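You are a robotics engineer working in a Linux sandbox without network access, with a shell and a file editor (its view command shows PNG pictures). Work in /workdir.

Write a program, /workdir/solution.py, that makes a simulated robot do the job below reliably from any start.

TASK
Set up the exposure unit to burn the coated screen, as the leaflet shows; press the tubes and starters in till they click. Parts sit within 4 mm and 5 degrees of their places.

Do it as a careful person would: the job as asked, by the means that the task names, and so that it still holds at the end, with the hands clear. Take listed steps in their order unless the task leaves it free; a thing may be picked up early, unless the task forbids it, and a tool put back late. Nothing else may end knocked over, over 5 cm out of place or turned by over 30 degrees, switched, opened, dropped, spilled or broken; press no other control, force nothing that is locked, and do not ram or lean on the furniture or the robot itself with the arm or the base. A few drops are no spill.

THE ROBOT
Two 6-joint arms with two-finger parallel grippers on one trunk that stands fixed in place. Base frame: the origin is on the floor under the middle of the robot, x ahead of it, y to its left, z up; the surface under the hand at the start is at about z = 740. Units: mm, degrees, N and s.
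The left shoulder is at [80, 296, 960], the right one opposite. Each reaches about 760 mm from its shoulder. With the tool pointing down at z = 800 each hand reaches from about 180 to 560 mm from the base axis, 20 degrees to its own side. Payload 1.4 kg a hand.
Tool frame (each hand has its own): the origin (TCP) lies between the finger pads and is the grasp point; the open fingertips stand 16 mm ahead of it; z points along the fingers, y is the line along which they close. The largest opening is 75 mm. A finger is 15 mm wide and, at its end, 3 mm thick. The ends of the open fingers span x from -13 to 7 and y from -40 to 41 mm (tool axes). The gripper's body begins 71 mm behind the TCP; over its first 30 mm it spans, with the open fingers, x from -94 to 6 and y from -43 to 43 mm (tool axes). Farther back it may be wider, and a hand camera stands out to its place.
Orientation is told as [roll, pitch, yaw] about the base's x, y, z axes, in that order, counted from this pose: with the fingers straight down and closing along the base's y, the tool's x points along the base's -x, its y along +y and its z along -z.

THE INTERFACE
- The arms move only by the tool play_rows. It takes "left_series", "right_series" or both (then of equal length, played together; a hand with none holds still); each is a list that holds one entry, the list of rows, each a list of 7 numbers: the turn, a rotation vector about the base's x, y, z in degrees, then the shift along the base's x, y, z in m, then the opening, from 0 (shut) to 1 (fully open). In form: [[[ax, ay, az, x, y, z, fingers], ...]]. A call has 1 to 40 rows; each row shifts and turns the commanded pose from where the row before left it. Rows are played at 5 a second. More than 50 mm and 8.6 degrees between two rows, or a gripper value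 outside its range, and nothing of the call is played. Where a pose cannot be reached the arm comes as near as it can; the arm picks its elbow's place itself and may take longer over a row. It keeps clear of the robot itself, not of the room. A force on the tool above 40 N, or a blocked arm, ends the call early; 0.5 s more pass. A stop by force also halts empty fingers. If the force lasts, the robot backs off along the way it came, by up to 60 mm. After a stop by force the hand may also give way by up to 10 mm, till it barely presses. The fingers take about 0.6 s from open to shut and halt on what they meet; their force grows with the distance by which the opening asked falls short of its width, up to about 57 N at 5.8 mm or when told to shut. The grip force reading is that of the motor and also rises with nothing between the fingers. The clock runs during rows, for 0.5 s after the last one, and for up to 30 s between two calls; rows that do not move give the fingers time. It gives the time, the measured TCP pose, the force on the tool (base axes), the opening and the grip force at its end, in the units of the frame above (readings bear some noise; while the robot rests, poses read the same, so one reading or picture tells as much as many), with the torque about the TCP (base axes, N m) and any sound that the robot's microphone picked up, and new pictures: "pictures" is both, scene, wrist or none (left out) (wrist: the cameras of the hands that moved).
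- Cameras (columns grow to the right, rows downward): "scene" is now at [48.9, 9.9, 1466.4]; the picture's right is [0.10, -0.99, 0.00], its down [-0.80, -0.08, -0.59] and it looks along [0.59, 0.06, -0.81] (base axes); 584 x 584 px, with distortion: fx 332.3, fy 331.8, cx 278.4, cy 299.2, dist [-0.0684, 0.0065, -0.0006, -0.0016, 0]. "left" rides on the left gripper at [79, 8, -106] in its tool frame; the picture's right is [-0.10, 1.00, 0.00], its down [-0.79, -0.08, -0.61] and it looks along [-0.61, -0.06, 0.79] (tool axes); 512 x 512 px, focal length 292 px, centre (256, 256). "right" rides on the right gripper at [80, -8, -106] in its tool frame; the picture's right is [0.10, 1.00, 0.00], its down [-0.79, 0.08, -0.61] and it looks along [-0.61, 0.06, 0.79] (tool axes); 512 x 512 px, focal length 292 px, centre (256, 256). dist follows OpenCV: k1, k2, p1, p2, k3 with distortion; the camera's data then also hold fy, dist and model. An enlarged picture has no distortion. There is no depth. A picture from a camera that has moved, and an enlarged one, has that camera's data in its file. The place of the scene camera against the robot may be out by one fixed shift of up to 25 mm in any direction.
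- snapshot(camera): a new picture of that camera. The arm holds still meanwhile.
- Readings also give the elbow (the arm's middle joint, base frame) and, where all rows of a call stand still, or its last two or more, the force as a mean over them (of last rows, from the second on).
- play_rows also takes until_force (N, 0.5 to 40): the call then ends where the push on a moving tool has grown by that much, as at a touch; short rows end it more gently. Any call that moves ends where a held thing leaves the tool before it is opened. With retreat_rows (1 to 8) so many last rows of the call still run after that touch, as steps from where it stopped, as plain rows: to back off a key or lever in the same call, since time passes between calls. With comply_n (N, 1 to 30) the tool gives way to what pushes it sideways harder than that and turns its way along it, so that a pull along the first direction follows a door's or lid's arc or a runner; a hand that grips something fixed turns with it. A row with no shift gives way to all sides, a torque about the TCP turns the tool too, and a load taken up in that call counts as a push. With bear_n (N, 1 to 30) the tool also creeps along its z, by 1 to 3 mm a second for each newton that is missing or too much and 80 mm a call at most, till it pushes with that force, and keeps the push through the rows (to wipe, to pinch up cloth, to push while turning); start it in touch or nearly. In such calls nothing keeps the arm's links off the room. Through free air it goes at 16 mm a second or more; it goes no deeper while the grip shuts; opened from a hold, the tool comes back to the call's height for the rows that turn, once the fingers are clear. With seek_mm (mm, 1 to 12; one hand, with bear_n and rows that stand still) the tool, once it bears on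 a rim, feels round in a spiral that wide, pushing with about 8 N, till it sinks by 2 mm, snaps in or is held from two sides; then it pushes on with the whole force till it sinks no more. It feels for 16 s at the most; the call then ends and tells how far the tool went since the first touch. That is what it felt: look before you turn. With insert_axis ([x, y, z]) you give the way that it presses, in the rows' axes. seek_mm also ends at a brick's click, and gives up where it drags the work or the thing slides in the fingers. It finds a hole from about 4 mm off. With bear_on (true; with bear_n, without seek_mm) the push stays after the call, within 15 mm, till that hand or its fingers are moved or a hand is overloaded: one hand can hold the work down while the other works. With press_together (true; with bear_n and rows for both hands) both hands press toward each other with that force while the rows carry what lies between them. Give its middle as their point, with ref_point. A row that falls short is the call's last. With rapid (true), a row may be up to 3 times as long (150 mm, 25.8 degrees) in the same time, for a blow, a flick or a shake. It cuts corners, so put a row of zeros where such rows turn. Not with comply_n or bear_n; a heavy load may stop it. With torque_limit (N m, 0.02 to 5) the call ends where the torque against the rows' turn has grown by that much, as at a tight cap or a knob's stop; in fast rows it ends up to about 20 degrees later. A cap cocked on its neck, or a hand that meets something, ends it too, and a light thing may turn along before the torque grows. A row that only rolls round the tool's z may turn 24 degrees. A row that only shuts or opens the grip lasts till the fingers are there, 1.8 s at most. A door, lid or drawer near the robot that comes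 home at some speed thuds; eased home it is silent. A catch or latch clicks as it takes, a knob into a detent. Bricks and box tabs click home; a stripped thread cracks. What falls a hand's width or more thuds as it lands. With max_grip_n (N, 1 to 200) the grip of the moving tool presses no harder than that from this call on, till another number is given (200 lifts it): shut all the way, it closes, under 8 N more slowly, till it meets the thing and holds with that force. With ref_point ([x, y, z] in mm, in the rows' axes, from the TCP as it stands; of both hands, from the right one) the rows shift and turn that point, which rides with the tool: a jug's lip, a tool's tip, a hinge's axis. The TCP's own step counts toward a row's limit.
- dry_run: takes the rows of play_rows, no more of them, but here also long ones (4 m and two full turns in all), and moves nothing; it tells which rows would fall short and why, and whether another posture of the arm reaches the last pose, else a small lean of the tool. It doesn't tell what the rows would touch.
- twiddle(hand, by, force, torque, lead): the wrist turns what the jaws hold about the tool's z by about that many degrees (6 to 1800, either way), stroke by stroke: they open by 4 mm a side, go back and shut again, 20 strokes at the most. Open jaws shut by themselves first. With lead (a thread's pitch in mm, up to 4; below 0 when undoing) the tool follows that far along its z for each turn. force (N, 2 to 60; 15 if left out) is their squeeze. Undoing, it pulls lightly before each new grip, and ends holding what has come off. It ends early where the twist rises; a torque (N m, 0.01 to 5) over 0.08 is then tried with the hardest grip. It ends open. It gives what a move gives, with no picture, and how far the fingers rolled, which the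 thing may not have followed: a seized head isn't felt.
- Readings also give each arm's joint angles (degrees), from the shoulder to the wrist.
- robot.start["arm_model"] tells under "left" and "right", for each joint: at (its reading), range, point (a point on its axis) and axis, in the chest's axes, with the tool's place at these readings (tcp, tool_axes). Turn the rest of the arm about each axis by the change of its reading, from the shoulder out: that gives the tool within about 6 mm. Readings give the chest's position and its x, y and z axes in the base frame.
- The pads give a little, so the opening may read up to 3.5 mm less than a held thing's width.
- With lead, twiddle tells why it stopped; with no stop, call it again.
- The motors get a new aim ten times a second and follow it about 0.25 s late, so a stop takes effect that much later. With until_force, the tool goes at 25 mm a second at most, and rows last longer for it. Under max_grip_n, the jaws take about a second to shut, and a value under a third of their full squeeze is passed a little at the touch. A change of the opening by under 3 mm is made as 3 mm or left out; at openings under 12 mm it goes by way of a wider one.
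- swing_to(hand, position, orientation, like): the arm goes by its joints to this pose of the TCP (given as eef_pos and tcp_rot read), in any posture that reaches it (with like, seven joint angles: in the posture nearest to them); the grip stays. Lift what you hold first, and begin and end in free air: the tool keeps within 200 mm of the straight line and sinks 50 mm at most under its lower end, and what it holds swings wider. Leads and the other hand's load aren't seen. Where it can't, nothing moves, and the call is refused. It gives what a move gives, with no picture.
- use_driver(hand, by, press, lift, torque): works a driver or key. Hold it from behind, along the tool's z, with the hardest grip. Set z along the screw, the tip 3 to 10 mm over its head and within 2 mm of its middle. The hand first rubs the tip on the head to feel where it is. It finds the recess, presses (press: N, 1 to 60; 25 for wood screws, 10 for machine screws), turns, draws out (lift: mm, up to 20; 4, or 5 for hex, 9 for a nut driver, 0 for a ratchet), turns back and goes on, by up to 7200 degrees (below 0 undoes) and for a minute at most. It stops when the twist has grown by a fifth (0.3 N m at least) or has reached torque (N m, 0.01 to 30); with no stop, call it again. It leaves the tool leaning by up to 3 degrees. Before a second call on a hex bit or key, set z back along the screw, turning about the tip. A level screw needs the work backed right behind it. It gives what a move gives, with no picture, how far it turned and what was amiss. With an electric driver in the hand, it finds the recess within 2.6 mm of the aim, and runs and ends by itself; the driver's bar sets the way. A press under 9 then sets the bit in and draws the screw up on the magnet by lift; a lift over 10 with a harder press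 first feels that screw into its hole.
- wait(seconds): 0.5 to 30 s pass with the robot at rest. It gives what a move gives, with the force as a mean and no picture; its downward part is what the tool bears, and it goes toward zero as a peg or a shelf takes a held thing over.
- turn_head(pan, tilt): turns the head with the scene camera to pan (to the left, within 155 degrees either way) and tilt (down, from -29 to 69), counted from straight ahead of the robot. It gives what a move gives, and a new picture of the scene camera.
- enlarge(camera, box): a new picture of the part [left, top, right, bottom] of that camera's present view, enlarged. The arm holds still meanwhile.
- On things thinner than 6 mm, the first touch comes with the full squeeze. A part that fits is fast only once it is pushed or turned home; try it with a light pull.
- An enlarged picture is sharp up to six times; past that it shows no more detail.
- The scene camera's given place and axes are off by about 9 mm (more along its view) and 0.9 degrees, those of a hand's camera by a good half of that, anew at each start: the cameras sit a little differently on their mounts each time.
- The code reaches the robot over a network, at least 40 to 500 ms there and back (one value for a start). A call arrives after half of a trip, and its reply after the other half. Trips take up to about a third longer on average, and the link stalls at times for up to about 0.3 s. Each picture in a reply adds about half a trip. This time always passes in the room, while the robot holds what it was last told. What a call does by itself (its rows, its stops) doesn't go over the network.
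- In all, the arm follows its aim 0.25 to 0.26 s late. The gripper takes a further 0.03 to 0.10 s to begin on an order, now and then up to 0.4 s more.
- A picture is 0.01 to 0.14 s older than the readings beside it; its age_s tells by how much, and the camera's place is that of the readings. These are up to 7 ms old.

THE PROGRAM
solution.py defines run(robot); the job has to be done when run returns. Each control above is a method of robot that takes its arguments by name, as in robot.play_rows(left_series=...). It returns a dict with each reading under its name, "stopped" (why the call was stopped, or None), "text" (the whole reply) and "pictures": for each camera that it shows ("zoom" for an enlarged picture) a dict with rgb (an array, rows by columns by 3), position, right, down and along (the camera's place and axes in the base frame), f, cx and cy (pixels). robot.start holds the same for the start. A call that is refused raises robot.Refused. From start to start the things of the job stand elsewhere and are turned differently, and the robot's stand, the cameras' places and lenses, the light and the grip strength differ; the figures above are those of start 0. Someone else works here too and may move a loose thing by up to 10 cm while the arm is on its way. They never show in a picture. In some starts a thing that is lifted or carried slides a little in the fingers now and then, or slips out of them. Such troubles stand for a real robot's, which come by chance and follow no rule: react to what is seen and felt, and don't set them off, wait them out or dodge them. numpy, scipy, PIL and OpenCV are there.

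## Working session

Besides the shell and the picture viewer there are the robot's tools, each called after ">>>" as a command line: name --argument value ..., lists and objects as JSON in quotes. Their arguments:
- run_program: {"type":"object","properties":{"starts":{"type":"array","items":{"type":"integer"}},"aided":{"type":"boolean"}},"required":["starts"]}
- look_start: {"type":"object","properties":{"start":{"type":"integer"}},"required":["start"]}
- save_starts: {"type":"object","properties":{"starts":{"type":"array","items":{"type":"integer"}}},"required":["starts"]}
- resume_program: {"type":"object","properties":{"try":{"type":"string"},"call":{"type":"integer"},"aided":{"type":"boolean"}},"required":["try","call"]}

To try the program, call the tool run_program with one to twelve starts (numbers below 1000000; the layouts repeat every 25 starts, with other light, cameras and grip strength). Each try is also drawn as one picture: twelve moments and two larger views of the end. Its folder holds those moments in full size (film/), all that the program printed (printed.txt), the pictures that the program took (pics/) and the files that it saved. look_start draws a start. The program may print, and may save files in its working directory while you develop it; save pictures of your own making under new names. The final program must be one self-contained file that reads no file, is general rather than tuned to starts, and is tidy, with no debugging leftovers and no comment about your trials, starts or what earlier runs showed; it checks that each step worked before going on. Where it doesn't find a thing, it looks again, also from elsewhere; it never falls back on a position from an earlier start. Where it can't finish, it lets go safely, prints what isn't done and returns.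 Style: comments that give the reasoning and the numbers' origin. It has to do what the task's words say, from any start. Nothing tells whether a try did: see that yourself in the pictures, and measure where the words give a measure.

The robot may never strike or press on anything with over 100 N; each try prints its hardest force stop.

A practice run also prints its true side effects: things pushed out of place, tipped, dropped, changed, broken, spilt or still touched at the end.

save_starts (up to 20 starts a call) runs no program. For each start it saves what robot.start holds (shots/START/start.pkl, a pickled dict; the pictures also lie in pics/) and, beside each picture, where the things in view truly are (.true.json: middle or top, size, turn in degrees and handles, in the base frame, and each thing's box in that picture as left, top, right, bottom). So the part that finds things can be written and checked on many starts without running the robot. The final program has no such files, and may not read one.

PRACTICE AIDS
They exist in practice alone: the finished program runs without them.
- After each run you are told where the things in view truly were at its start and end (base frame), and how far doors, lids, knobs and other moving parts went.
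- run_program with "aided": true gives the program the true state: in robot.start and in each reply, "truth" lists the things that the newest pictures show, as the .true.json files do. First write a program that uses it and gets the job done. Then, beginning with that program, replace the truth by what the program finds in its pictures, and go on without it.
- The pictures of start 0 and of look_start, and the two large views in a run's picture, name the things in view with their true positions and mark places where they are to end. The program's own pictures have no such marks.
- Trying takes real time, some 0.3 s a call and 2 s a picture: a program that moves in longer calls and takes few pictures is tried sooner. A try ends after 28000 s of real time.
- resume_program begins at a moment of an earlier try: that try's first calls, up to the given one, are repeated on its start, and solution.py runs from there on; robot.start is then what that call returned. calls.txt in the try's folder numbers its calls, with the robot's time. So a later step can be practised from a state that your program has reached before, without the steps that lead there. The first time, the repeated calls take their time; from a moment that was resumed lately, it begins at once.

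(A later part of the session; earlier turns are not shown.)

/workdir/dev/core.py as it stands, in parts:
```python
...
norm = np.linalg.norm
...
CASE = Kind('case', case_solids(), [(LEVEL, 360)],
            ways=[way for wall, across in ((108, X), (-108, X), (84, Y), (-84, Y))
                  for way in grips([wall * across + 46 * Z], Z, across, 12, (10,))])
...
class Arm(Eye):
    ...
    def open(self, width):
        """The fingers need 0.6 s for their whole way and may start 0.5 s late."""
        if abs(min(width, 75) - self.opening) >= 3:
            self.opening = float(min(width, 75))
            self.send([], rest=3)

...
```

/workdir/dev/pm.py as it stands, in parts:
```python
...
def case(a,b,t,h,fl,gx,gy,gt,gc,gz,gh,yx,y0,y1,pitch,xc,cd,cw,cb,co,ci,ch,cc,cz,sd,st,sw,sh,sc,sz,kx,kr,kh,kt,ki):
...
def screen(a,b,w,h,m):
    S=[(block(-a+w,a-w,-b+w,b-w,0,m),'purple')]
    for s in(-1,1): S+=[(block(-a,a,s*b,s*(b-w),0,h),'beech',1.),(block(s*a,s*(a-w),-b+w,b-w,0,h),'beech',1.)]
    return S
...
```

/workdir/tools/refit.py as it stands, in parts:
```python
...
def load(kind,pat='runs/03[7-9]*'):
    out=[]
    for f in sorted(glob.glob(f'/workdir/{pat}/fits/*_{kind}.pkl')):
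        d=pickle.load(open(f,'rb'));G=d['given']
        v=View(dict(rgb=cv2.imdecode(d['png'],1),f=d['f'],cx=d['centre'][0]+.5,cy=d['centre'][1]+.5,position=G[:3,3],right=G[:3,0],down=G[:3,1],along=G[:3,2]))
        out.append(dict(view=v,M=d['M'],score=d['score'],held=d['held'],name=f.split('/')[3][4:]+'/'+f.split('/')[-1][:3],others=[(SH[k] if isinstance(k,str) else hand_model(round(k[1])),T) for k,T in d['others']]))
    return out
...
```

View /workdir/runs/069_start94/film.png

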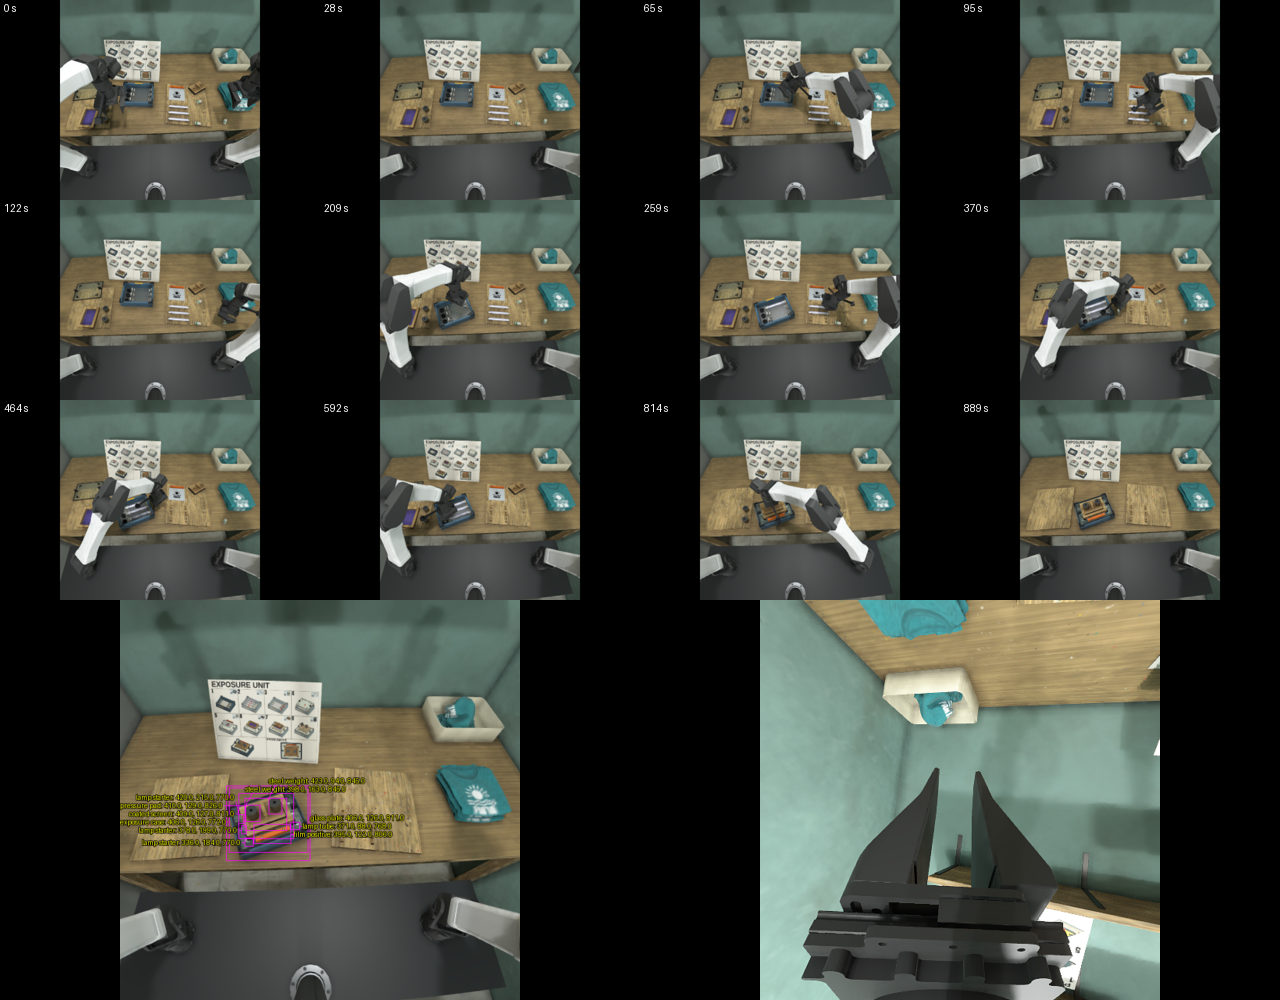

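```bash
cd /workdir; cat src/35_kinds.py; ls runs/069_start94 runs/069_start94/film
```

```text
# ------------------------------------------------------------------------------------------------
# Kinds of things: how each may lie, which turns leave it as it was, and how it can be gripped.
# ------------------------------------------------------------------------------------------------

def grips(points, up, closing, width, depths, leans=range(-70, 71, 10), cost=0.):
    """Grips as (pose of the tool on the thing, width, cost).

    The fingers close along `closing`, either way round, and may lean about that line, for there
    their pads stay flat on the thing. The tips pass a point by one of the depths; the first point
    and the first depth are the best.
    """
    found = []
    for (i, point), (j, depth), lean, y in itertools.product(enumerate(points), enumerate(depths), leans,
                                                             (closing, -closing)):
        z = rot(y * lean) @ -up
        found.append((pose(np.c_[np.cross(y, z), y, z], point + z * (depth - TIP)), width, cost + .5 * (i > 0) + .5 * j))
    return found


class Kind:
    """rests are (pose on level ground at the origin, the range of yaws that look different)."""

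    def __init__(self, name, solids, rests, alike=(np.eye(4),), ways=(), entry=0., squeeze=57, clicks=False):
        self.name, self.model, self.rests, self.alike = name, Model(solids), rests, np.array(alike)
        self.entry = entry  # how far above its seat it first meets what guides it in
        self.home = 3 if clicks else max(3, entry / 4)  # how far above its seat it may seem to be when it is in
        self.squeeze, self.clicks, self.round = squeeze, clicks, len(alike) > 2
        self.grips, self.widths, self.costs = (np.array([way[k] for way in ways]) for k in range(3))
        low, high = self.model.corners.min(0), self.model.corners.max(0)
        axes = [np.linspace(a, b, int((b - a) / 22) + 2) for a, b in zip(low, high)]
        self.filling = np.stack(np.meshgrid(*axes), -1).reshape(-1, 3)  # points all through its box
        self.core = (low + high) / 2 + np.r_[[(0, 0, 0)], .6 * (self.model.corners - (low + high) / 2)]  # and well inside it


def yawed(rests, step, tilts=(np.eye(4),)):
    """The rests, tilted in these ways and turned in steps of about so many degrees."""
    return np.concatenate([turn(Z, np.linspace(0, span, int(np.ceil(span / step)) or 1, endpoint=False))
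                           @ tilt @ rest for rest, span in rests for tilt in tilts])


LEVEL, LYING, FLIPPED = np.eye(4), turn(Y, 90), turn(Y, 180)
HALF_TURN, SPINS = turn(Z, [0, 180]), turn(Z, np.arange(0, 360, 15))
AROUND = range(-130, 131, 5)  # leans from the axis of a round thing, from over its top to beyond its side

CASE = Kind('case', case_solids(), [(LEVEL, 360)],
            ways=[way for wall, across in ((108, X), (-108, X), (84, Y), (-84, Y))
                  for way in grips([wall * across + 46 * Z], Z, across, 12, (10,))])
DECK = Model([(block(-200, 170, -470, 470, 600, 900), 'clear')]  # the robot's own stand, with the room that it keeps
             + mirrored([(lathe([(80, 900), (80, 1100)], 60, 300), 'clear')], Y))
WALL, LAUNDRY = (Model([(block(0, 1000, 0, y, TABLE, TABLE + z), 'clear')]) for y, z in ((300, 800), (-300, 65)))
LEAFLET = Kind('leaflet', leaflet_solids(), [])
BOARD, LAMP_BOARD = Kind('board', board_solids(), []), Kind('lamp board', lamp_board_solids(), [])
TUBE = Kind('tube', tube_solids(), [(shift(z=8) @ LYING, 180)], np.r_[SPINS, SPINS @ FLIPPED],
            grips([(0, 0, 0), (0, 0, -25), (0, 0, 25)], X, Y, 16, (5.5, 3.5))[::2], entry=17.3, squeeze=30, clicks=True)
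STARTER = Kind('starter', starter_solids(), [(shift(z=18), 0), (shift(z=10.5) @ LYING, 360), (shift(z=18) @ FLIPPED, 0)],
               SPINS, grips([(0, 0, 8), (0, 0, 2)], Z, Y, 21, (8, 5), AROUND)[::2]
               + grips([(0, 0, 0)], X, Z, 36, (5,), (0,), cost=2), entry=9, squeeze=40, clicks=True)
GLASS = Kind('glass', glass_solids(), [(LEVEL, 360)], entry=9,
             ways=[way for x in (-93.7, 93.7) for way in grips([(x, 0, 19)], Z, X, 21.5, (12, 9))
                   + grips([(x, 0, 19)], Z, Y, 9.6, (12, 9), cost=1)])
FILM = Kind('film', film_solids(), [(LEVEL, 360)], entry=16, squeeze=25,
            ways=grips([(x, 56, 7) for x in (0, -20, 20, -40, 40)], Z, Y, 14, (4, 1, -2)))
SCREEN = Kind('screen', screen_solids(), [(LEVEL, 180)], HALF_TURN, entry=10,
              ways=grips([(0, 47, 12), (-20, 47, 12), (20, 47, 12)], Z, Y, 16, (7, 4))
              + grips([(67, 0, 12), (67, -18, 12), (67, 18, 12)], Z, X, 16, (7, 4), cost=.5))
PAD = Kind('pad', pad_solids(), [(LEVEL, 180)], HALF_TURN, entry=18.4,
           ways=grips([(0, y, 37) for y in (0, -15, 15)], Z, X, 12, (9, 6))
           + grips([(0, 0, 37)], Z, Y, 50, (9, 6), cost=.5)
           + [way for closing in rot(np.outer(range(0, 180, 30), Z)) @ X
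              for way in grips([(37, 0, 34)], Z, closing, 8, (6,), cost=4)])
WEIGHT = Kind('weight', weight_solids(), [(shift(z=18), 0), (shift(z=18) @ LYING, 180)], np.r_[SPINS, SPINS @ FLIPPED],
              grips([(0, 0, 3)], Z, Y, 36, (13, 9), range(-90, 91, 5))[::2], entry=14.2)
PARTS = {GLASS: 1, FILM: 1, SCREEN: 1, PAD: 1, TUBE: 3, STARTER: 3, WEIGHT: 2}  # large ones first

# The leaflet's steps: what goes in, on what, and where on that.
STEPS = ([(TUBE, CASE, shift(TUBE_X, y, 28) @ LYING) for y in ROWS]
         + [(STARTER, CASE, shift(SOCKET_X, y, 30)) for y in ROWS]
         + [(GLASS, CASE, shift(z=56)), (FILM, GLASS, shift(0, 12, 4)), (SCREEN, GLASS, shift(0, -2, 4.6)),
            (PAD, SCREEN, shift(z=1.6))] + [(WEIGHT, PAD, shift(x, 0, 42.8)) for x in (-37, 37)])


def displacement(kind, A, B, axes=(1, 1, 1)):
    """How far, along these axes, the corners of a thing at A are from where they would be at B."""
    corners = kind.model.corners * (Z if kind.round else 1)  # of a round thing, only the axis
    return norm((apply(A @ kind.alike, corners) - apply(B, corners)) * axes, axis=-1).max(1).min()
runs/069_start94:
calls.txt
film
film.png
pics
printed.txt
solution.py

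runs/069_start94/film:
00_0s.png
01_28s.png
02_65s.png
03_95s.png
04_122s.png
05_209s.png
06_259s.png
07_370s.png
08_464s.png
09_592s.png
10_814s.png
11_889s.png
```

```bash
cd /workdir && cat > tools/offs.py <<'E'
"""rows: start case(x y yaw) glass(x y yaw) film(x y yaw) screen(x y yaw) pad(x y yaw) w1(x y) w2(x y)"""
import sys,numpy as np
np.set_printoptions(precision=1,suppress=True,linewidth=200)
A=[]
for l in open(sys.argv[1]):
    if not l.strip(): continue
    v=np.array(l.split(),float);c=v[1:3];a=np.radians(v[3]);R=np.array([[np.cos(a),np.sin(a)],[-np.sin(a),np.cos(a)]])
    P=np.array([R@(v[k:k+2]-c) for k in (4,7,10,13,16,18)]);P[1]-=(0,12)
    P[4:]=P[4:][np.argsort(P[4:,0])]-[(-37,0),(37,0)]
    yaw=[(v[k]-v[3]+90)%180-90 for k in (6,9,12,15)]
    A.append(P);print(int(v[0]),*P,'|',np.linalg.norm(P,axis=1),yaw)
A=np.array(A);print('mean',*A.mean(0));print('sd',*A.std(0))
rel=A-np.concatenate([0*A[:,:1],A[:,[0,0,2,3,3]]],1);print('rel mean',*rel.mean(0));print('rel sd',*rel.std(0));print('rel max',*np.abs(rel).max(0))
E
cat > v/069.txt <<'E'
89 456 100 -165 456 98 -165 458 86 -164 456 100 -165 455 101 -165 491 110 420 91
90 511 -1 -99 512 0 -99 523 -3 -99 509 1 81 510 0 -100 517 37 504 -35
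91 482 -12 2 481 -10 2 481 2 2 481 -12 2 480 -11 1 442 -11 517 -11
92 439 66 -84 440 66 -84 452 68 -84 439 65 -84 440 65 96 437 101 444 27
93 454 21 -94 454 20 -94 466 18 -93 453 19 -94 454 18 -93 452 -19 456 55
94 406 126 110 406 126 110 395 122 110 409 127 110 410 129 -70 398 163 423 94
95 379 -64 -158 380 -65 -158 385 -76 -157 380 -64 22 379 -64 22 413 -50 344 -78
96 443 105 87 443 106 87 431 108 87 444 106 -93 444 106 -93 443 68 446 142
97 471 85 151 470 84 151 465 74 151 471 85 -29 473 85 151 506 67 441 103
98 463 -33 3 462 -31 3 462 -19 3 462 -33 -177 461 -35 -177 424 -37 498 -32
99 472 -12 20 470 -10 20 467 1 20 470 -12 -160 468 -11 -160 433 -23 502 3
85 428 101 89 426 101 89 415 102 90 428 101 90 429 101 91 428 137 430 64
E
python tools/offs.py v/069.txt; sed -n 1,100p src/30_shapes.py; python - <<'E'
import json,glob
f=sorted(glob.glob('/workdir/shots/0/pics/*scene*.true.json')+glob.glob('/workdir/shots/0/*scene*.true.json'));print(f)
d=json.load(open(f[0]));d=d if isinstance(d,list) else d.get('things',d)
for t in d: print({k:v for k,v in t.items() if k not in('box',)})
E
```

```text
89 [0.5 1.9] [1.7 2. ] [0. 0.] [ 0.7 -1.2] [ 0.6 -0.6] [ 0.1 -0.6] | [2.  2.7 0.  1.4 0.9 0.6] [np.float64(0.0), np.float64(1.0), np.float64(0.0), np.float64(0.0)]
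90 [-1.1  0.8] [0.1 0.2] [-1.7 -2.3] [-0.8 -1.1] [-1.5 -0. ] [-2.3 -1.6] | [1.4 0.2 2.8 1.4 1.5 2.8] [np.float64(0.0), np.float64(0.0), np.float64(0.0), np.float64(-1.0)]
91 [-0.9  2. ] [-0.5  2. ] [-1.  0.] [-2.   1.1] [-2.9  2.4] [-2.  -0.2] | [2.2 2.1 1.  2.2 3.8 2. ] [np.float64(0.0), np.float64(0.0), np.float64(0.0), np.float64(-1.0)]
92 [0.1 1. ] [-0.6  1.1] [ 1.  -0.1] [1.1 0.9] [2.  1.7] [2.3 0.9] | [1.  1.3 1.  1.4 2.6 2.5] [np.float64(0.0), np.float64(0.0), np.float64(0.0), np.float64(0.0)]
93 [1.  0.1] [2.2 0.2] [ 2.1 -0.9] [3.  0.2] [ 2.9 -0.4] [3.  0.8] | [1.  2.2 2.2 3.  3.  3.1] [np.float64(0.0), np.float64(1.0), np.float64(0.0), np.float64(1.0)]
94 [0. 0.] [ 0.  -0.3] [-0.1 -3.2] [ 1.5 -4.8] [ 1.1 -5. ] [ 0.5 -5.1] | [0.  0.3 3.2 5.  5.2 5.2] [np.float64(0.0), np.float64(0.0), np.float64(0.0), np.float64(0.0)]
95 [-0.6  1.3] [-1.1  1.4] [-0.9  0.4] [0. 0.] [ 0.2 -0.2] [ 0.7 -0.1] | [1.4 1.7 1.  0.  0.3 0.7] [np.float64(0.0), np.float64(1.0), np.float64(0.0), np.float64(0.0)]
96 [1.  0.1] [2.4 0.1] [ 1.1 -0.9] [ 1.1 -0.9] [ 0.1 -1.9] [ 0.1 -1.1] | [1.  2.4 1.4 1.4 1.9 1.1] [np.float64(0.0), np.float64(0.0), np.float64(0.0), np.float64(0.0)]
97 [0.4 1.4] [-0.1  0.5] [0. 0.] [-1.7 -1. ] [-2.3 -1.2] [-2.  -1.2] | [1.4 0.5 0.  2.  2.6 2.4] [np.float64(0.0), np.float64(0.0), np.float64(0.0), np.float64(0.0)]
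98 [-0.9  2. ] [-0.3  2. ] [-1.   0.1] [-2.1 -1.9] [-2.2 -2. ] [-2.  -0.8] | [2.2 2.1 1.  2.8 2.9 2.2] [np.float64(0.0), np.float64(0.0), np.float64(0.0), np.float64(0.0)]
99 [-1.2  2.6] [-0.3  1.9] [-1.9  0.7] [-3.4  2.3] [-3.4  3. ] [-3.7  3.8] | [2.8 1.9 2.  4.1 4.5 5.3] [np.float64(0.0), np.float64(0.0), np.float64(0.0), np.float64(0.0)]
85 [-0.  2.] [0.8 1. ] [0. 0.] [ 0. -1.] [ 0.  -2.6] [-1.   0.6] | [2.  1.3 0.  1.  2.6 1.2] [np.float64(0.0), np.float64(1.0), np.float64(1.0), np.float64(2.0)]
mean [-0.1  1.3] [0.4 1. ] [-0.2 -0.5] [-0.2 -0.6] [-0.4 -0.6] [-0.5 -0.4]
sd [0.8 0.8] [1.1 0.8] [1.1 1.1] [1.8 1.7] [1.9 2.1] [1.9 2. ]
rel mean [-0.1  1.3] [ 0.5 -0.2] [-0.1 -1.8] [-0.  -0.1] [-0.2  0. ] [-0.3  0.2]
rel sd [0.8 0.8] [0.7 0.4] [0.5 0.7] [1.  1.2] [0.5 0.9] [0.7 0.8]
rel max [1.2 2.6] [1.4 1. ] [1.1 3.2] [1.7 1.9] [1.  1.6] [1.5 1.6]
# ------------------------------------------------------------------------------------------------
# The things of the job, with sizes measured in close pictures. Flat things have their origin in
# the middle of the underside and their back toward +y; round ones have it in their centre and
# their axis along z.
# ------------------------------------------------------------------------------------------------

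TABLE = 740.
ROWS = (-45, 0, 45)  # y of the lamps in the case
TUBE_X, SOCKET_X = -24, 78


def corner_guides(x, y, length, thickness, bottom, top):
    """Four black angles around a rectangle of half sizes x and y, with a lead-in of 2 mm."""
    def section(inner):
        outer = inner + thickness
        return [(outer, bottom), (inner, bottom), (inner, top - 2), (inner + 2, top), (outer, top)]
    return mirrored([(prism('x', x + thickness - length, x + thickness, section(y)), 'black'),
                     (prism('y', y + thickness - length, y + thickness, section(x)), 'black')], X, Y)


def case_solids():
    solids = [(block(-102, 102, -78, 78, 0, 8), 'floor'), (block(-30, 30, -88, -80, 56, 56.2), 'yellow')]
    solids += mirrored([(block(-114, 114, 78, 90, 0, 56), 'blue', 1.2)], Y)
    solids += mirrored([(block(102, 114, -78, 78, 0, 56), 'blue', 1.2)], X)
    solids += corner_guides(109, 85, 30, 5, 56, 65)
    clip = mirrored([(prism('x', 54, 62, [(11.2, 8), (8.2, 8), (8.2, 28.1), (10.7, 30), (11.2, 30)]), 'white')], Y)
    clip += [(block(54, 62, -8.2, 8.2, 8, 20), 'white'),
             (prism('y', -11, 11, [(69.5, 8), (75.5, 8), (75.5, 37.3), (71.5, 37.3), (69.5, 35.3)]), 'white')]
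    socket = [(lathe([(15, 8), (15, 21)]), 'black'), (lathe([(11, 21), (11, 21.05)]), 'hole')]
    for y in ROWS:
        solids += placed(mirrored(clip, X), shift(TUBE_X, y)) + placed(socket, shift(SOCKET_X, y))
    return solids


def glass_solids():
    tab_and_pin = [(block(83, 104.5, -4.8, 4.8, 4, 29.6), 'black', 1.5),
                   (lathe([(3, 4), (3, 18.5), (1.5, 20)], 35, 68, 16), 'mirror')]
    return ([(block(-103, 103, -79, 79, 0, 4), 'clear')] + mirrored([(block(-108, 108, 79, 84, 0, 4), 'black')], Y)
            + mirrored([(block(103, 108, -79, 79, 0, 4), 'black')] + tab_and_pin, X)
            + placed(corner_guides(75.9, 55.9, 16, 4, 4, 14), shift(y=-2)))


def film_solids():
    return ([(block(-60, 60, -63, 49, 0, .6), 'film'), (block(-55, 55, 49, 63, 0, 12.6), 'orange'),
             (lathe([(11.25, .6), (11.25, .65)], 0, 2), 'black')]
            + mirrored([(lathe([(3.7, 12.6), (3.7, 12.65)], 35, 56, 16), 'hole')], X))


def screen_solids():
    return ([(block(-59, 59, -39, 39, 0, 1.4), 'purple')] + mirrored([(block(-75, 75, 39, 55, 0, 20), 'beech', 1)], Y)
            + mirrored([(block(59, 75, -39, 39, 0, 20), 'beech', 1)], X))


def pad_solids():
    foam = np.r_[block(-55.7, 55.7, -35.7, 35.7, 0, 0), block(-57.5, 57.5, -37.5, 37.5, 2, 20.3)]
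    peg = [(lathe([(4, 24.8), (4, 37.5), (2.5, 39)], 37, 0, 16), 'mirror')]
    return [(foam, 'black'), (block(-57.5, 57.5, -37.5, 37.5, 20.3, 24.8), 'beech', .4),
            (block(-6, 6, -24.8, 24.8, 24.8, 46.8), 'beech', 1.6)] + mirrored(peg, X)


def weight_solids():
    bore = [(lathe([(4.7, 18), (4.7, 18.06)], sides=16), 'hole')]
    return [(lathe([(18, -18), (18, 18)], sides=32), 'mirror')] + mirrored(bore, Z)


def starter_solids():
    return [(lathe([(8.8, -18), (10.5, -16.6), (10.5, 6)]), 'white'), (lathe([(10.5, 6), (10.5, 12)]), 'green'),
            (lathe([(10.5, 12), (10.5, 17.3), (9.1, 18)]), 'white')]


def tube_solids():
    return [(lathe([(7.72, -59.3), (7.72, 59.3)]), 'lamp')] + mirrored([(lathe([(7.9, 59.3), (7.9, 68)]), 'cap')], Z)


def board_solids():
    return [(block(-150, 150, -170, 170, 0, 9), 'board')]


def lamp_board_solids():
    cradle = [(block(-4, 4, -12, 12, 9, 13), 'cradle')] + mirrored([(block(-4, 4, 9, 12, 13, 21), 'cradle')], Y)
    return board_solids() + [solid for x in (-115, -11) for y in (-142, -94, -46) for solid in placed(cradle, shift(x, y))]


def leaflet_solids():
    """The foot of the leaflet, which leans back, and the room that it takes up with its stand."""
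    return [(prism('x', -215, 215, [(0, 0), (3, 0), (23, 100), (20, 100)]), 'white'),
            (prism('x', -215, 215, [(20, 100), (23, 100), (63, 300), (60, 300)]), 'hand'),
            (block(-220, 220, -5, 150, 0, 300), 'clear')]


# A finger as (z, x of its slanting back edge, thickness) in the tool's frame; its straight edge is at x = 6.5.
FINGER = np.array([(16, -7, 2.7), (8, -14, 4.3), (-2, -23, 5.9), (-14, -38, 8.7), (-28, -58, 14.8),
                   (-42, -78, 23), (-55, -97, 31), (-71, -97, 31)])
TIP = FINGER[0, 0]


@functools.cache
def fingertips(width):
    """The outline of the fingers' last 44 mm as their own camera sees it."""
    rings = [[(6.5, width / 2, z), (6.5, width / 2 + thickness, z), (-7.1 - .84 * (TIP - z), width / 2 + thickness, z),
['/workdir/shots/0/pics/000_scene.true.json']
{'name': 'exposure case', 'centre': [482.0, 80.0, 772.0], 'size': [228.0, 182.0, 65.0], 'yaw': -161.0, 'tilt': 0, 'foot_top_z': [740.0, 805.0]}
{'name': 'glass plate', 'centre': [542.0, 378.0, 764.0], 'size': [216.0, 168.0, 30.0], 'yaw': -81.0, 'tilt': 0, 'foot_top_z': [749.0, 779.0]}
{'name': 'film positive', 'centre': [558.0, -153.0, 755.0], 'size': [120.0, 126.0, 13.0], 'yaw': -71.0, 'tilt': 0, 'foot_top_z': [749.0, 762.0]}
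{'name': 'coated screen', 'centre': [361.0, 467.0, 759.0], 'size': [150.0, 110.0, 20.0], 'yaw': -94.0, 'tilt': 0, 'foot_top_z': [749.0, 769.0]}
{'name': 'pressure pad', 'centre': [647.0, -349.0, 771.0], 'size': [115.0, 75.0, 47.0], 'yaw': -160.0, 'tilt': 7, 'foot_top_z': [740.0, 803.0]}
{'name': 'steel weight', 'centre': [377.0, 355.0, 767.0], 'size': [36.0, 36.0, 36.0], 'yaw': 18.0, 'tilt': 0, 'foot_top_z': [749.0, 785.0]}
{'name': 'steel weight', 'centre': [309.0, 309.0, 767.0], 'size': [36.0, 36.0, 36.0], 'yaw': -22.0, 'tilt': 0, 'foot_top_z': [749.0, 785.0]}
{'name': 'lamp tube', 'centre': [324.0, -205.0, 761.0], 'size': [136.0, 16.0, 16.0], 'yaw': -89.0, 'tilt': 7, 'foot_top_z': [752.0, 769.0]}
{'name': 'lamp starter', 'centre': [303.0, -395.0, 759.0], 'size': [21.0, 21.0, 36.0], 'yaw': -23.0, 'tilt': 90, 'foot_top_z': [747.0, 771.0]}
{'name': 'lamp tube', 'centre': [372.0, -204.0, 761.0], 'size': [136.0, 16.0, 16.0], 'yaw': -89.0, 'tilt': 7, 'foot_top_z': [752.0, 769.0]}
{'name': 'lamp starter', 'centre': [403.0, -432.0, 755.0], 'size': [21.0, 21.0, 36.0], 'yaw': -117.0, 'tilt': 110, 'foot_top_z': [738.0, 773.0]}
{'name': 'lamp tube', 'centre': [328.0, -304.0, 757.0], 'size': [136.0, 16.0, 16.0], 'yaw': 176.0, 'tilt': 9, 'foot_top_z': [748.0, 766.0]}
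{'name': 'lamp starter', 'centre': [488.0, -304.0, 759.0], 'size': [21.0, 21.0, 36.0], 'yaw': -102.0, 'tilt': 90, 'foot_top_z': [748.0, 771.0]}
{'name': 'lamp board', 'centre': [465.0, -268.0, 750.0], 'size': [300.0, 340.0, 21.0], 'yaw': -89.0, 'tilt': 0, 'foot_top_z': [740.0, 761.0]}
{'name': 'glass board', 'centre': [457.0, 415.0, 744.0], 'size': [300.0, 340.0, 9.0], 'yaw': -94.0, 'tilt': 0, 'foot_top_z': [740.0, 749.0]}
{'name': 'folded teal t-shirt', 'centre': [505.0, -679.0, 792.0], 'size': [215.0, 244.0, 21.0], 'yaw': -90.0, 'tilt': 0, 'foot_top_z': [781.0, 802.0]}
```

```bash
cd /workdir
sed -n '/def measure/,/def calibrate_camera/p' src/70_world.py; sed -n '/def look/,/^$/p' src/70_world.py; for s in 75 76 77 78; do echo == $s; awk '/>> carry .* screen/{f=1} f' runs/065_start$s/log.txt | grep -E "look[0-9]+ .* (pad|screen|case) |>> carry|<< press|home|>> feel" | sed 's/sc \[.*\] n/n/' | cut -c1-150 | tail -32; done
```

```text
    def measure(self, eye, view, thing, wide):
        """Fit a thing where it should be and, unless that is plainly right, where it may have got to."""
        M, slopes = self.expect(eye, view, thing)
        cov = 2 * slopes @ self.belief.P @ slopes.T + spread([.7] * 6)
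        others = self.around(eye, view, thing)
        fit = locate(view, thing.model, M, cov, others)
        if wide and fit.score < .8:
            starts = [M]
            if thing.model.radius < 50 and not thing.carrier:  # seen end on, it fits fairly well whichever way it leans
                starts += [nudge(M, np.r_[0, 0, 0, 30 * axis]) for axis in (X, -X, Y, -Y)]
            freedom = turned(thing.freedom(), eye.camera()[:3, :3].T)
            wider = max((locate(view, thing.model, start, cov + freedom, others) for start in starts), key=lambda fit: fit.score)
            if wider.score > max(fit.score + .03, sure(thing.model)):
                fit = wider
        if fit.score < (sure(thing.model) if np.trace(cov[:2, :2]) > 50 else MAYBE) or fit.count < 25:  # chance needs room
            return False
        return self.learn(eye, view, thing, fit)

    def calibrate_camera(self, arm):
    def look(self, eye, *things):
        """Measure things in one picture, and tell for each whether it was seen.

== 75
  look85 right case True n 232 innov [ 0.7 -0.6  0.7 -0.   0.1 -0.3] moved [ 0. -0.  0.  0.  0. -0.]
  look85 right screen True n 128 innov [-0.2 -0.4  0.6  0.   0.1  0.3] moved [ 0.1 -0.2  0.  -0.   0.   0.2]
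  look85 right pad True n 391 innov [-0.2 -0.2 -0.1 -0.1  0.2  0. ] moved [-0.1 -0.1 -0.1 -0.   0.1  0. ]
  look86 right case True n 197 innov [ 1.2 -1.  -1.  -0.1 -0.1 -0.1] moved [ 0. -0. -0. -0. -0. -0.]
  look86 right screen True n 136 innov [ 0.2 -0.4  0.1  0.   0.  -0.1] moved [ 0.1 -0.2  0.   0.   0.  -0. ]
  look86 right pad True n 398 innov [ 0.3 -0.6 -0.2 -0.1  0.2 -0.1] moved [ 0.1 -0.2 -0.  -0.   0.  -0. ]
>> feel . c472 18:23:23
<< press True
       home pad True [-1.2 -0.3  0.5 -0.1  0.1 -0.2]
  look87 right case True n 297 innov [ 0.9  1.8  0.7  0.1  0.4 -0.2] moved [ 0.  0.  0.  0.  0. -0.]
  look87 right screen True n 209 innov [-1.2  0.1  1.1  0.1  0.   0.2] moved [-0.3  0.1  0.1  0.   0.   0.1]
  look87 right pad True n 230 innov [ 0.2  0.3  0.2 -0.1  0.1 -0.2] moved [ 0.1  0.2  0.2 -0.1  0.1 -0.2]
>> carry Leg(left 1.8 last=True lean 20) pad c477 18:23:31
  look91 left case True n 369 innov [ 1.  -0.9 -1.  -0.1  0.4 -0. ] moved [ 0. -0. -0. -0.  0. -0.]
  look91 left pad True n 268 innov [ 2.   0.3 -0.2  0.  -0.  -0.3] moved [ 1.4  0.3 -0.   0.  -0.  -0.2]
  look92 left case True n 319 innov [ 0.5  1.5 -0.6  0.1  0.4  0.2] moved [ 0.  0. -0.  0.  0.  0.]
  look92 left pad True n 279 innov [ 0.8  0.7  0.1 -0.3 -0.3  0.1] moved [ 0.4  0.3  0.  -0.  -0.   0.1]
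>> feel . c499 18:24:07
<< press True
       home weight True [ 0.1  0.9 -0.5  0.1  0.2  0.1]
  look93 left case True n 461 innov [ 0.  -0.8 -0.2 -0.2  0.3 -0.1] moved [ 0. -0.  0. -0.  0. -0.]
  look93 left pad True n 283 innov [ 0.2 -0.1  0.1  0.1 -0.1 -0.1] moved [ 0.1 -0.   0.   0.  -0.  -0. ]
>> carry Leg(left 1.2 last=True lean 15) pad c504 18:24:13
  look97 left case True n 800 innov [ 0.9 -0.1 -0.2  0.   0.1 -0.1] moved [ 0.  0.  0. -0.  0. -0.]
  look97 left pad True n 260 innov [ 0.1  0.2  0.2 -0.   0.1 -0.2] moved [ 0.   0.1  0.   0.   0.  -0. ]
  look98 left case True n 766 innov [ 0.6  0.1 -0.  -0.   0.1  0. ] moved [ 0.  0.  0. -0.  0.  0.]
  look98 left pad True n 155 innov [ 0.2  0.1  0.2 -0.1  0.2 -0. ] moved [ 0.  0.  0. -0.  0. -0.]
>> feel . c524 18:24:44
<< press True
       home weight True [-1.   0.1 -0.5  0.2  0.2  0.2]
  look99 left case True n 800 innov [ 0.1 -0.2 -0.1  0.1  0.1 -0.1] moved [-0. -0.  0.  0.  0.  0.]
  look99 left pad True n 167 innov [ 0.1  0.1 -0.  -0.   0.  -0. ] moved [ 0.  0.  0. -0.  0. -0.]
== 76
  look89 right case True n 113 innov [-0.4  1.1 -0.7  0.1 -0.1  0. ] moved [-0.  0. -0.  0. -0. -0.]
  look89 right screen True n 254 innov [-0.5  0.2  0.8  0.1  0.   0.5] moved [-0.3  0.2  0.1 -0.   0.   0.3]
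  look89 right pad True n 472 innov [ 0.   0.9 -4.7  0.5 -0.2 -0. ] moved [ 0.   0.9 -4.7  0.5 -0.2 -0. ]
  look90 right case True n 185 innov [-0.3  0.6 -0.3  0.2  0.1  0.1] moved [ 0.  0. -0.  0.  0.  0.]
  look90 right screen True n 264 innov [-0.2  0.1  0.6  0.1 -0.   0.2] moved [-0.1  0.1  0.1  0.  -0.   0.1]
  look90 right pad True n 475 innov [ 0.2  0.2  0.  -0.1 -0.1 -0. ] moved [ 0.1  0.1  0.  -0.  -0.1 -0. ]
>> feel . c494 18:25:28
<< press True
       home pad True [-2.  -2.1  0.6 -0.7  0.2 -0.9]
  look91 right case True n 263 innov [ 1.3 -1.1 -0.2  0.4  0.3 -0.1] moved [ 0. -0.  0.  0.  0.  0.]
  look91 right screen True n 286 innov [-0.4 -1.6  0.8  0.3  0.2 -0.4] moved [-0.1 -0.4  0.   0.   0.  -0.1]
  look91 right pad True n 231 innov [-1.5 -0.9 -0.2  0.5 -0.  -0.8] moved [-1.1 -0.6 -0.3  0.5 -0.  -0.7]
>> carry Leg(left 1.6 last=True lean 20) pad c501 18:25:47
  look95 left case True n 447 innov [ 0.1 -0.9  0.3 -0.2 -0.2 -0. ] moved [ 0. -0. -0. -0. -0. -0.]
  look95 left pad True n 156 innov [-1.6 -0.8 -0.1  0.2 -0.3 -0.5] moved [-1.1 -0.6 -0.   0.  -0.1 -0.3]
  look96 left case True n 524 innov [ 0.4 -0.3  0.3 -0.2 -0.1  0. ] moved [ 0.  0. -0. -0.  0. -0.]
  look96 left pad True n 154 innov [-0.3 -0.3 -0.   0.1 -0.1 -0.3] moved [-0.1 -0.1 -0.   0.  -0.  -0.1]
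>> feel . c523 18:26:30
<< press True
       home weight True [ 0.1 -0.6  0.4 -0.  -0.3  0.1]
  look97 left case True n 596 innov [ 0.5  1.1  0.1  0.1 -0.   0.2] moved [-0.  0.  0. -0.  0.  0.]
  look97 left pad True n 159 innov [-0.3 -0.3 -0.1  0.1  0.2  0.1] moved [-0.1 -0.1 -0.   0.   0.   0. ]
>> carry Leg(right 3.1 last=True lean 30) pad c528 18:26:37
  look101 right case True n 256 innov [ 1.7 -1.   0.2  0.1  0.1 -0.2] moved [ 0. -0.  0.  0.  0. -0.]
  look101 right pad True n 233 innov [ 0.5 -0.8  0.   0.3 -0.1  0.3] moved [ 0.2 -0.2 -0.   0.  -0.   0. ]
  look102 right case True n 335 innov [ 0.6 -0.3  0.1  0.1  0.1 -0.1] moved [ 0. -0.  0.  0.  0.  0.]
  look102 right pad True n 277 innov [-0.2 -0.5  0.1  0.1 -0.1  0.1] moved [-0.  -0.1  0.   0.  -0.   0. ]
>> feel . c552 18:27:14
<< press True
       home weight True [0.9 0.1 0.1 0.2 0.  0.1]
  look103 right case True n 384 innov [-0.1  1.2 -0.1  0.2  0.1  0. ] moved [ 0.  0.  0. -0.  0.  0.]
  look103 right pad True n 316 innov [-0.6 -0.   0.2  0.  -0.1  0.2] moved [-0.1  0.   0.   0.  -0.   0. ]
== 77
  look117 left pad True n 152 innov [ 1.2  0.2 -0.  -0.1  0.1 -0. ] moved [ 0.8  0.2  0.  -0.   0.  -0. ]
  look118 left case True n 483 innov [ 0.2 -1.1  0.1 -0.  -0.  -0.1] moved [ 0. -0.  0. -0.  0. -0.]
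  look118 left pad True n 156 innov [ 0.2 -0.2 -0.1  0.1  0.  -0. ] moved [ 0.1 -0.1 -0.   0.   0.  -0. ]
>> feel . c660 18:28:06
<< press True
       home weight True [ 1.7  1.4  0.3  0.4 -1.6 -0.1]
  look119 left case True n 315 innov [ 0.9  0.6  0.5  0.1 -0.1  0.2] moved [ 0.  0.  0. -0.  0.  0.]
  look119 left pad False n 140 innov [-0.7  0.4 -0.2 -0.2 -0.2 -0.2] moved [0. 0. 0. 0. 0. 0.]
>> carry Leg(left 1.1 last=True lean 10) pad c668 18:28:24
  look123 left case True n 857 innov [-0.2 -0.5 -0.1  0.2 -0.  -0. ] moved [-0. -0.  0.  0. -0.  0.]
  look123 left pad False n 111 innov [ 0.1 -0.3  0.1  0.1  0.  -0. ] moved [0. 0. 0. 0. 0. 0.]
  look124 left case True n 753 innov [-0.1 -0.3 -0.1  0.2 -0.1  0. ] moved [-0. -0.  0.  0. -0. -0.]
  look124 left pad False n 100 innov [ 0.2 -0.2  0.2  0.1  0.1 -0.1] moved [0. 0. 0. 0. 0. 0.]
>> feel . c687 18:28:57
<< press False
       home weight False [ 1.1 -0.9 14.2  0.3  1.7 -0.3]
  look125 left case True n 764 innov [ 0.4  0.5  0.1  0.2 -0.1 -0. ] moved [ 0.  0.  0.  0. -0. -0.]
  look125 left pad False n 104 innov [ 0.4  0.1  0.1  0.   0.1 -0.2] moved [0. 0. 0. 0. 0. 0.]
  look126 left case True n 734 innov [-0.8 -0.9 -0.9  0.   0.1  0. ] moved [-0. -0. -0. -0.  0.  0.]
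  look126 left pad False n 98 innov [ 0.3  0.   0.1  0.1  0.1 -0.2] moved [0. 0. 0. 0. 0. 0.]
>> feel . c705 18:30:04
<< press False
       home weight False [ 0.1 -1.8 14.6  0.5  1.7 -0.3]
  look127 left case True n 809 innov [ 0.  -0.3  0.6  0.1 -0.1 -0.1] moved [-0. -0.  0.  0. -0. -0.]
  look127 left pad True n 122 innov [-1.1  1.1 -0.5 -0.5 -0.5 -0.2] moved [-0.4  0.4 -0.1 -0.1 -0.1 -0. ]
  look128 left case True n 661 innov [ 0.  -0.9 -0.1  0.2  0.  -0. ] moved [ 0. -0.  0.  0.  0.  0.]
  look128 left pad True n 90 innov [-0.8  0.5 -0.4 -0.2 -0.4 -0. ] moved [-0.2  0.1 -0.  -0.  -0.   0. ]
>> feel . c724 18:31:15
<< press True
       home weight True [ 1.1  0.7  2.6 -0.3  0.3 -0.1]
  look129 left case True n 906 innov [ 0.2 -0.  -0.  -0.1  0.1  0. ] moved [ 0.  0. -0. -0.  0. -0.]
  look129 left pad True n 138 innov [-0.7  0.5 -0.4 -0.3 -0.3  0.1] moved [-0.2  0.1 -0.  -0.  -0.   0. ]
== 78
  look90 right case True n 391 innov [ 1.8 -0.4  0.   0.1  0.3 -0.2] moved [ 0.1 -0.   0.   0.   0.  -0. ]
  look90 right screen True n 206 innov [ 0.4 -0.1  0.7  0.1  0.2 -0. ] moved [ 0.4  0.   0.   0.   0.  -0. ]
  look90 right pad True n 354 innov [-0.  -1.1 -0.3  0.2 -0.2 -0. ] moved [ 0.  -0.4 -0.1  0.1 -0.1 -0. ]
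  look91 right case True n 322 innov [-1.   1.3  0.2  0.2 -0.   0.1] moved [-0.  0.  0.  0.  0.  0.]
  look91 right screen True n 218 innov [-0.4  0.7  0.8 -0.1  0.1  0.1] moved [-0.1  0.4  0.1 -0.   0.   0.1]
  look91 right pad True n 350 innov [-0.7  0.3  0.4  0.  -0.1 -0.1] moved [-0.2  0.1  0.1  0.  -0.  -0. ]
>> feel . c519 18:26:36
<< press True
       home pad True [-0.1 -0.1 -0.1 -0.  -0.1 -0.2]
  look92 right case True n 474 innov [ 1.2 -1.2  0.4  0.2  0.  -0.2] moved [ 0. -0.  0.  0.  0. -0.]
  look92 right screen True n 245 innov [ 0.3 -0.2  0.8  0.2 -0.1 -0.1] moved [ 0.2 -0.   0.   0.  -0.  -0. ]
  look92 right pad True n 197 innov [-0.   0.6 -0.6  0.3 -0.  -0.2] moved [-0.1  0.4 -0.4  0.2  0.  -0.2]
>> carry Leg(left 2.3 last=True lean 25) pad c524 18:26:42
  look96 left case True n 504 innov [ 0.9 -1.5  0.9 -0.1  0.1 -0. ] moved [ 0. -0.  0. -0.  0.  0.]
  look96 left pad True n 158 innov [-0.6  0.6  0.3 -0.2 -0.  -0.2] moved [-0.4  0.4  0.  -0.  -0.  -0.1]
  look97 left case True n 507 innov [0.7 0.5 0.  0.1 0.1 0.1] moved [ 0.  0. -0.  0.  0.  0.]
  look97 left pad True n 176 innov [ 0.1  0.5  0.3 -0.3  0.  -0. ] moved [ 0.1  0.2  0.  -0.  -0.   0. ]
>> feel . c547 18:27:15
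<< press True
       home weight True [-0.4 -0.2  2.3 -0.3  0.2 -0.1]
  look98 left case True n 362 innov [-0.3 -1.1 -0.8 -0.   0.1  0.1] moved [-0. -0. -0.  0. -0. -0.]
  look98 left pad True n 154 innov [ 0.1 -0.1  0.4 -0.   0.  -0.1] moved [ 0.1 -0.   0.  -0.   0.  -0. ]
>> carry Leg(left 1.2 last=True lean 15) pad c552 18:27:21
  look102 left case True n 584 innov [-0.9 -0.5  0.2  0.1  0.4 -0.1] moved [-0. -0.  0.  0.  0. -0.]
  look102 left pad True n 125 innov [ 0.  -0.4  0.1  0.1 -0.  -0.1] moved [ 0.  -0.1  0.   0.   0.  -0. ]
  look103 left case True n 584 innov [-0.6 -0.4 -0.4  0.   0.2 -0.1] moved [-0. -0. -0. -0.  0. -0.]
  look103 left pad True n 116 innov [-0.1 -0.3 -0.   0.1 -0.1 -0. ] moved [-0.  -0.1  0.   0.  -0.  -0. ]
>> feel . c572 18:27:50
<< press True
       home weight True [-0.3 -0.2  0.3  0.1 -0.  -0. ]
  look104 left case True n 673 innov [-0.6 -0.3 -0.2 -0.   0.1 -0.1] moved [-0. -0. -0.  0.  0. -0.]
  look104 left pad True n 143 innov [ 0.1 -0.2  0.1  0.1 -0.1 -0.1] moved [ 0. -0.  0.  0. -0. -0.]
```

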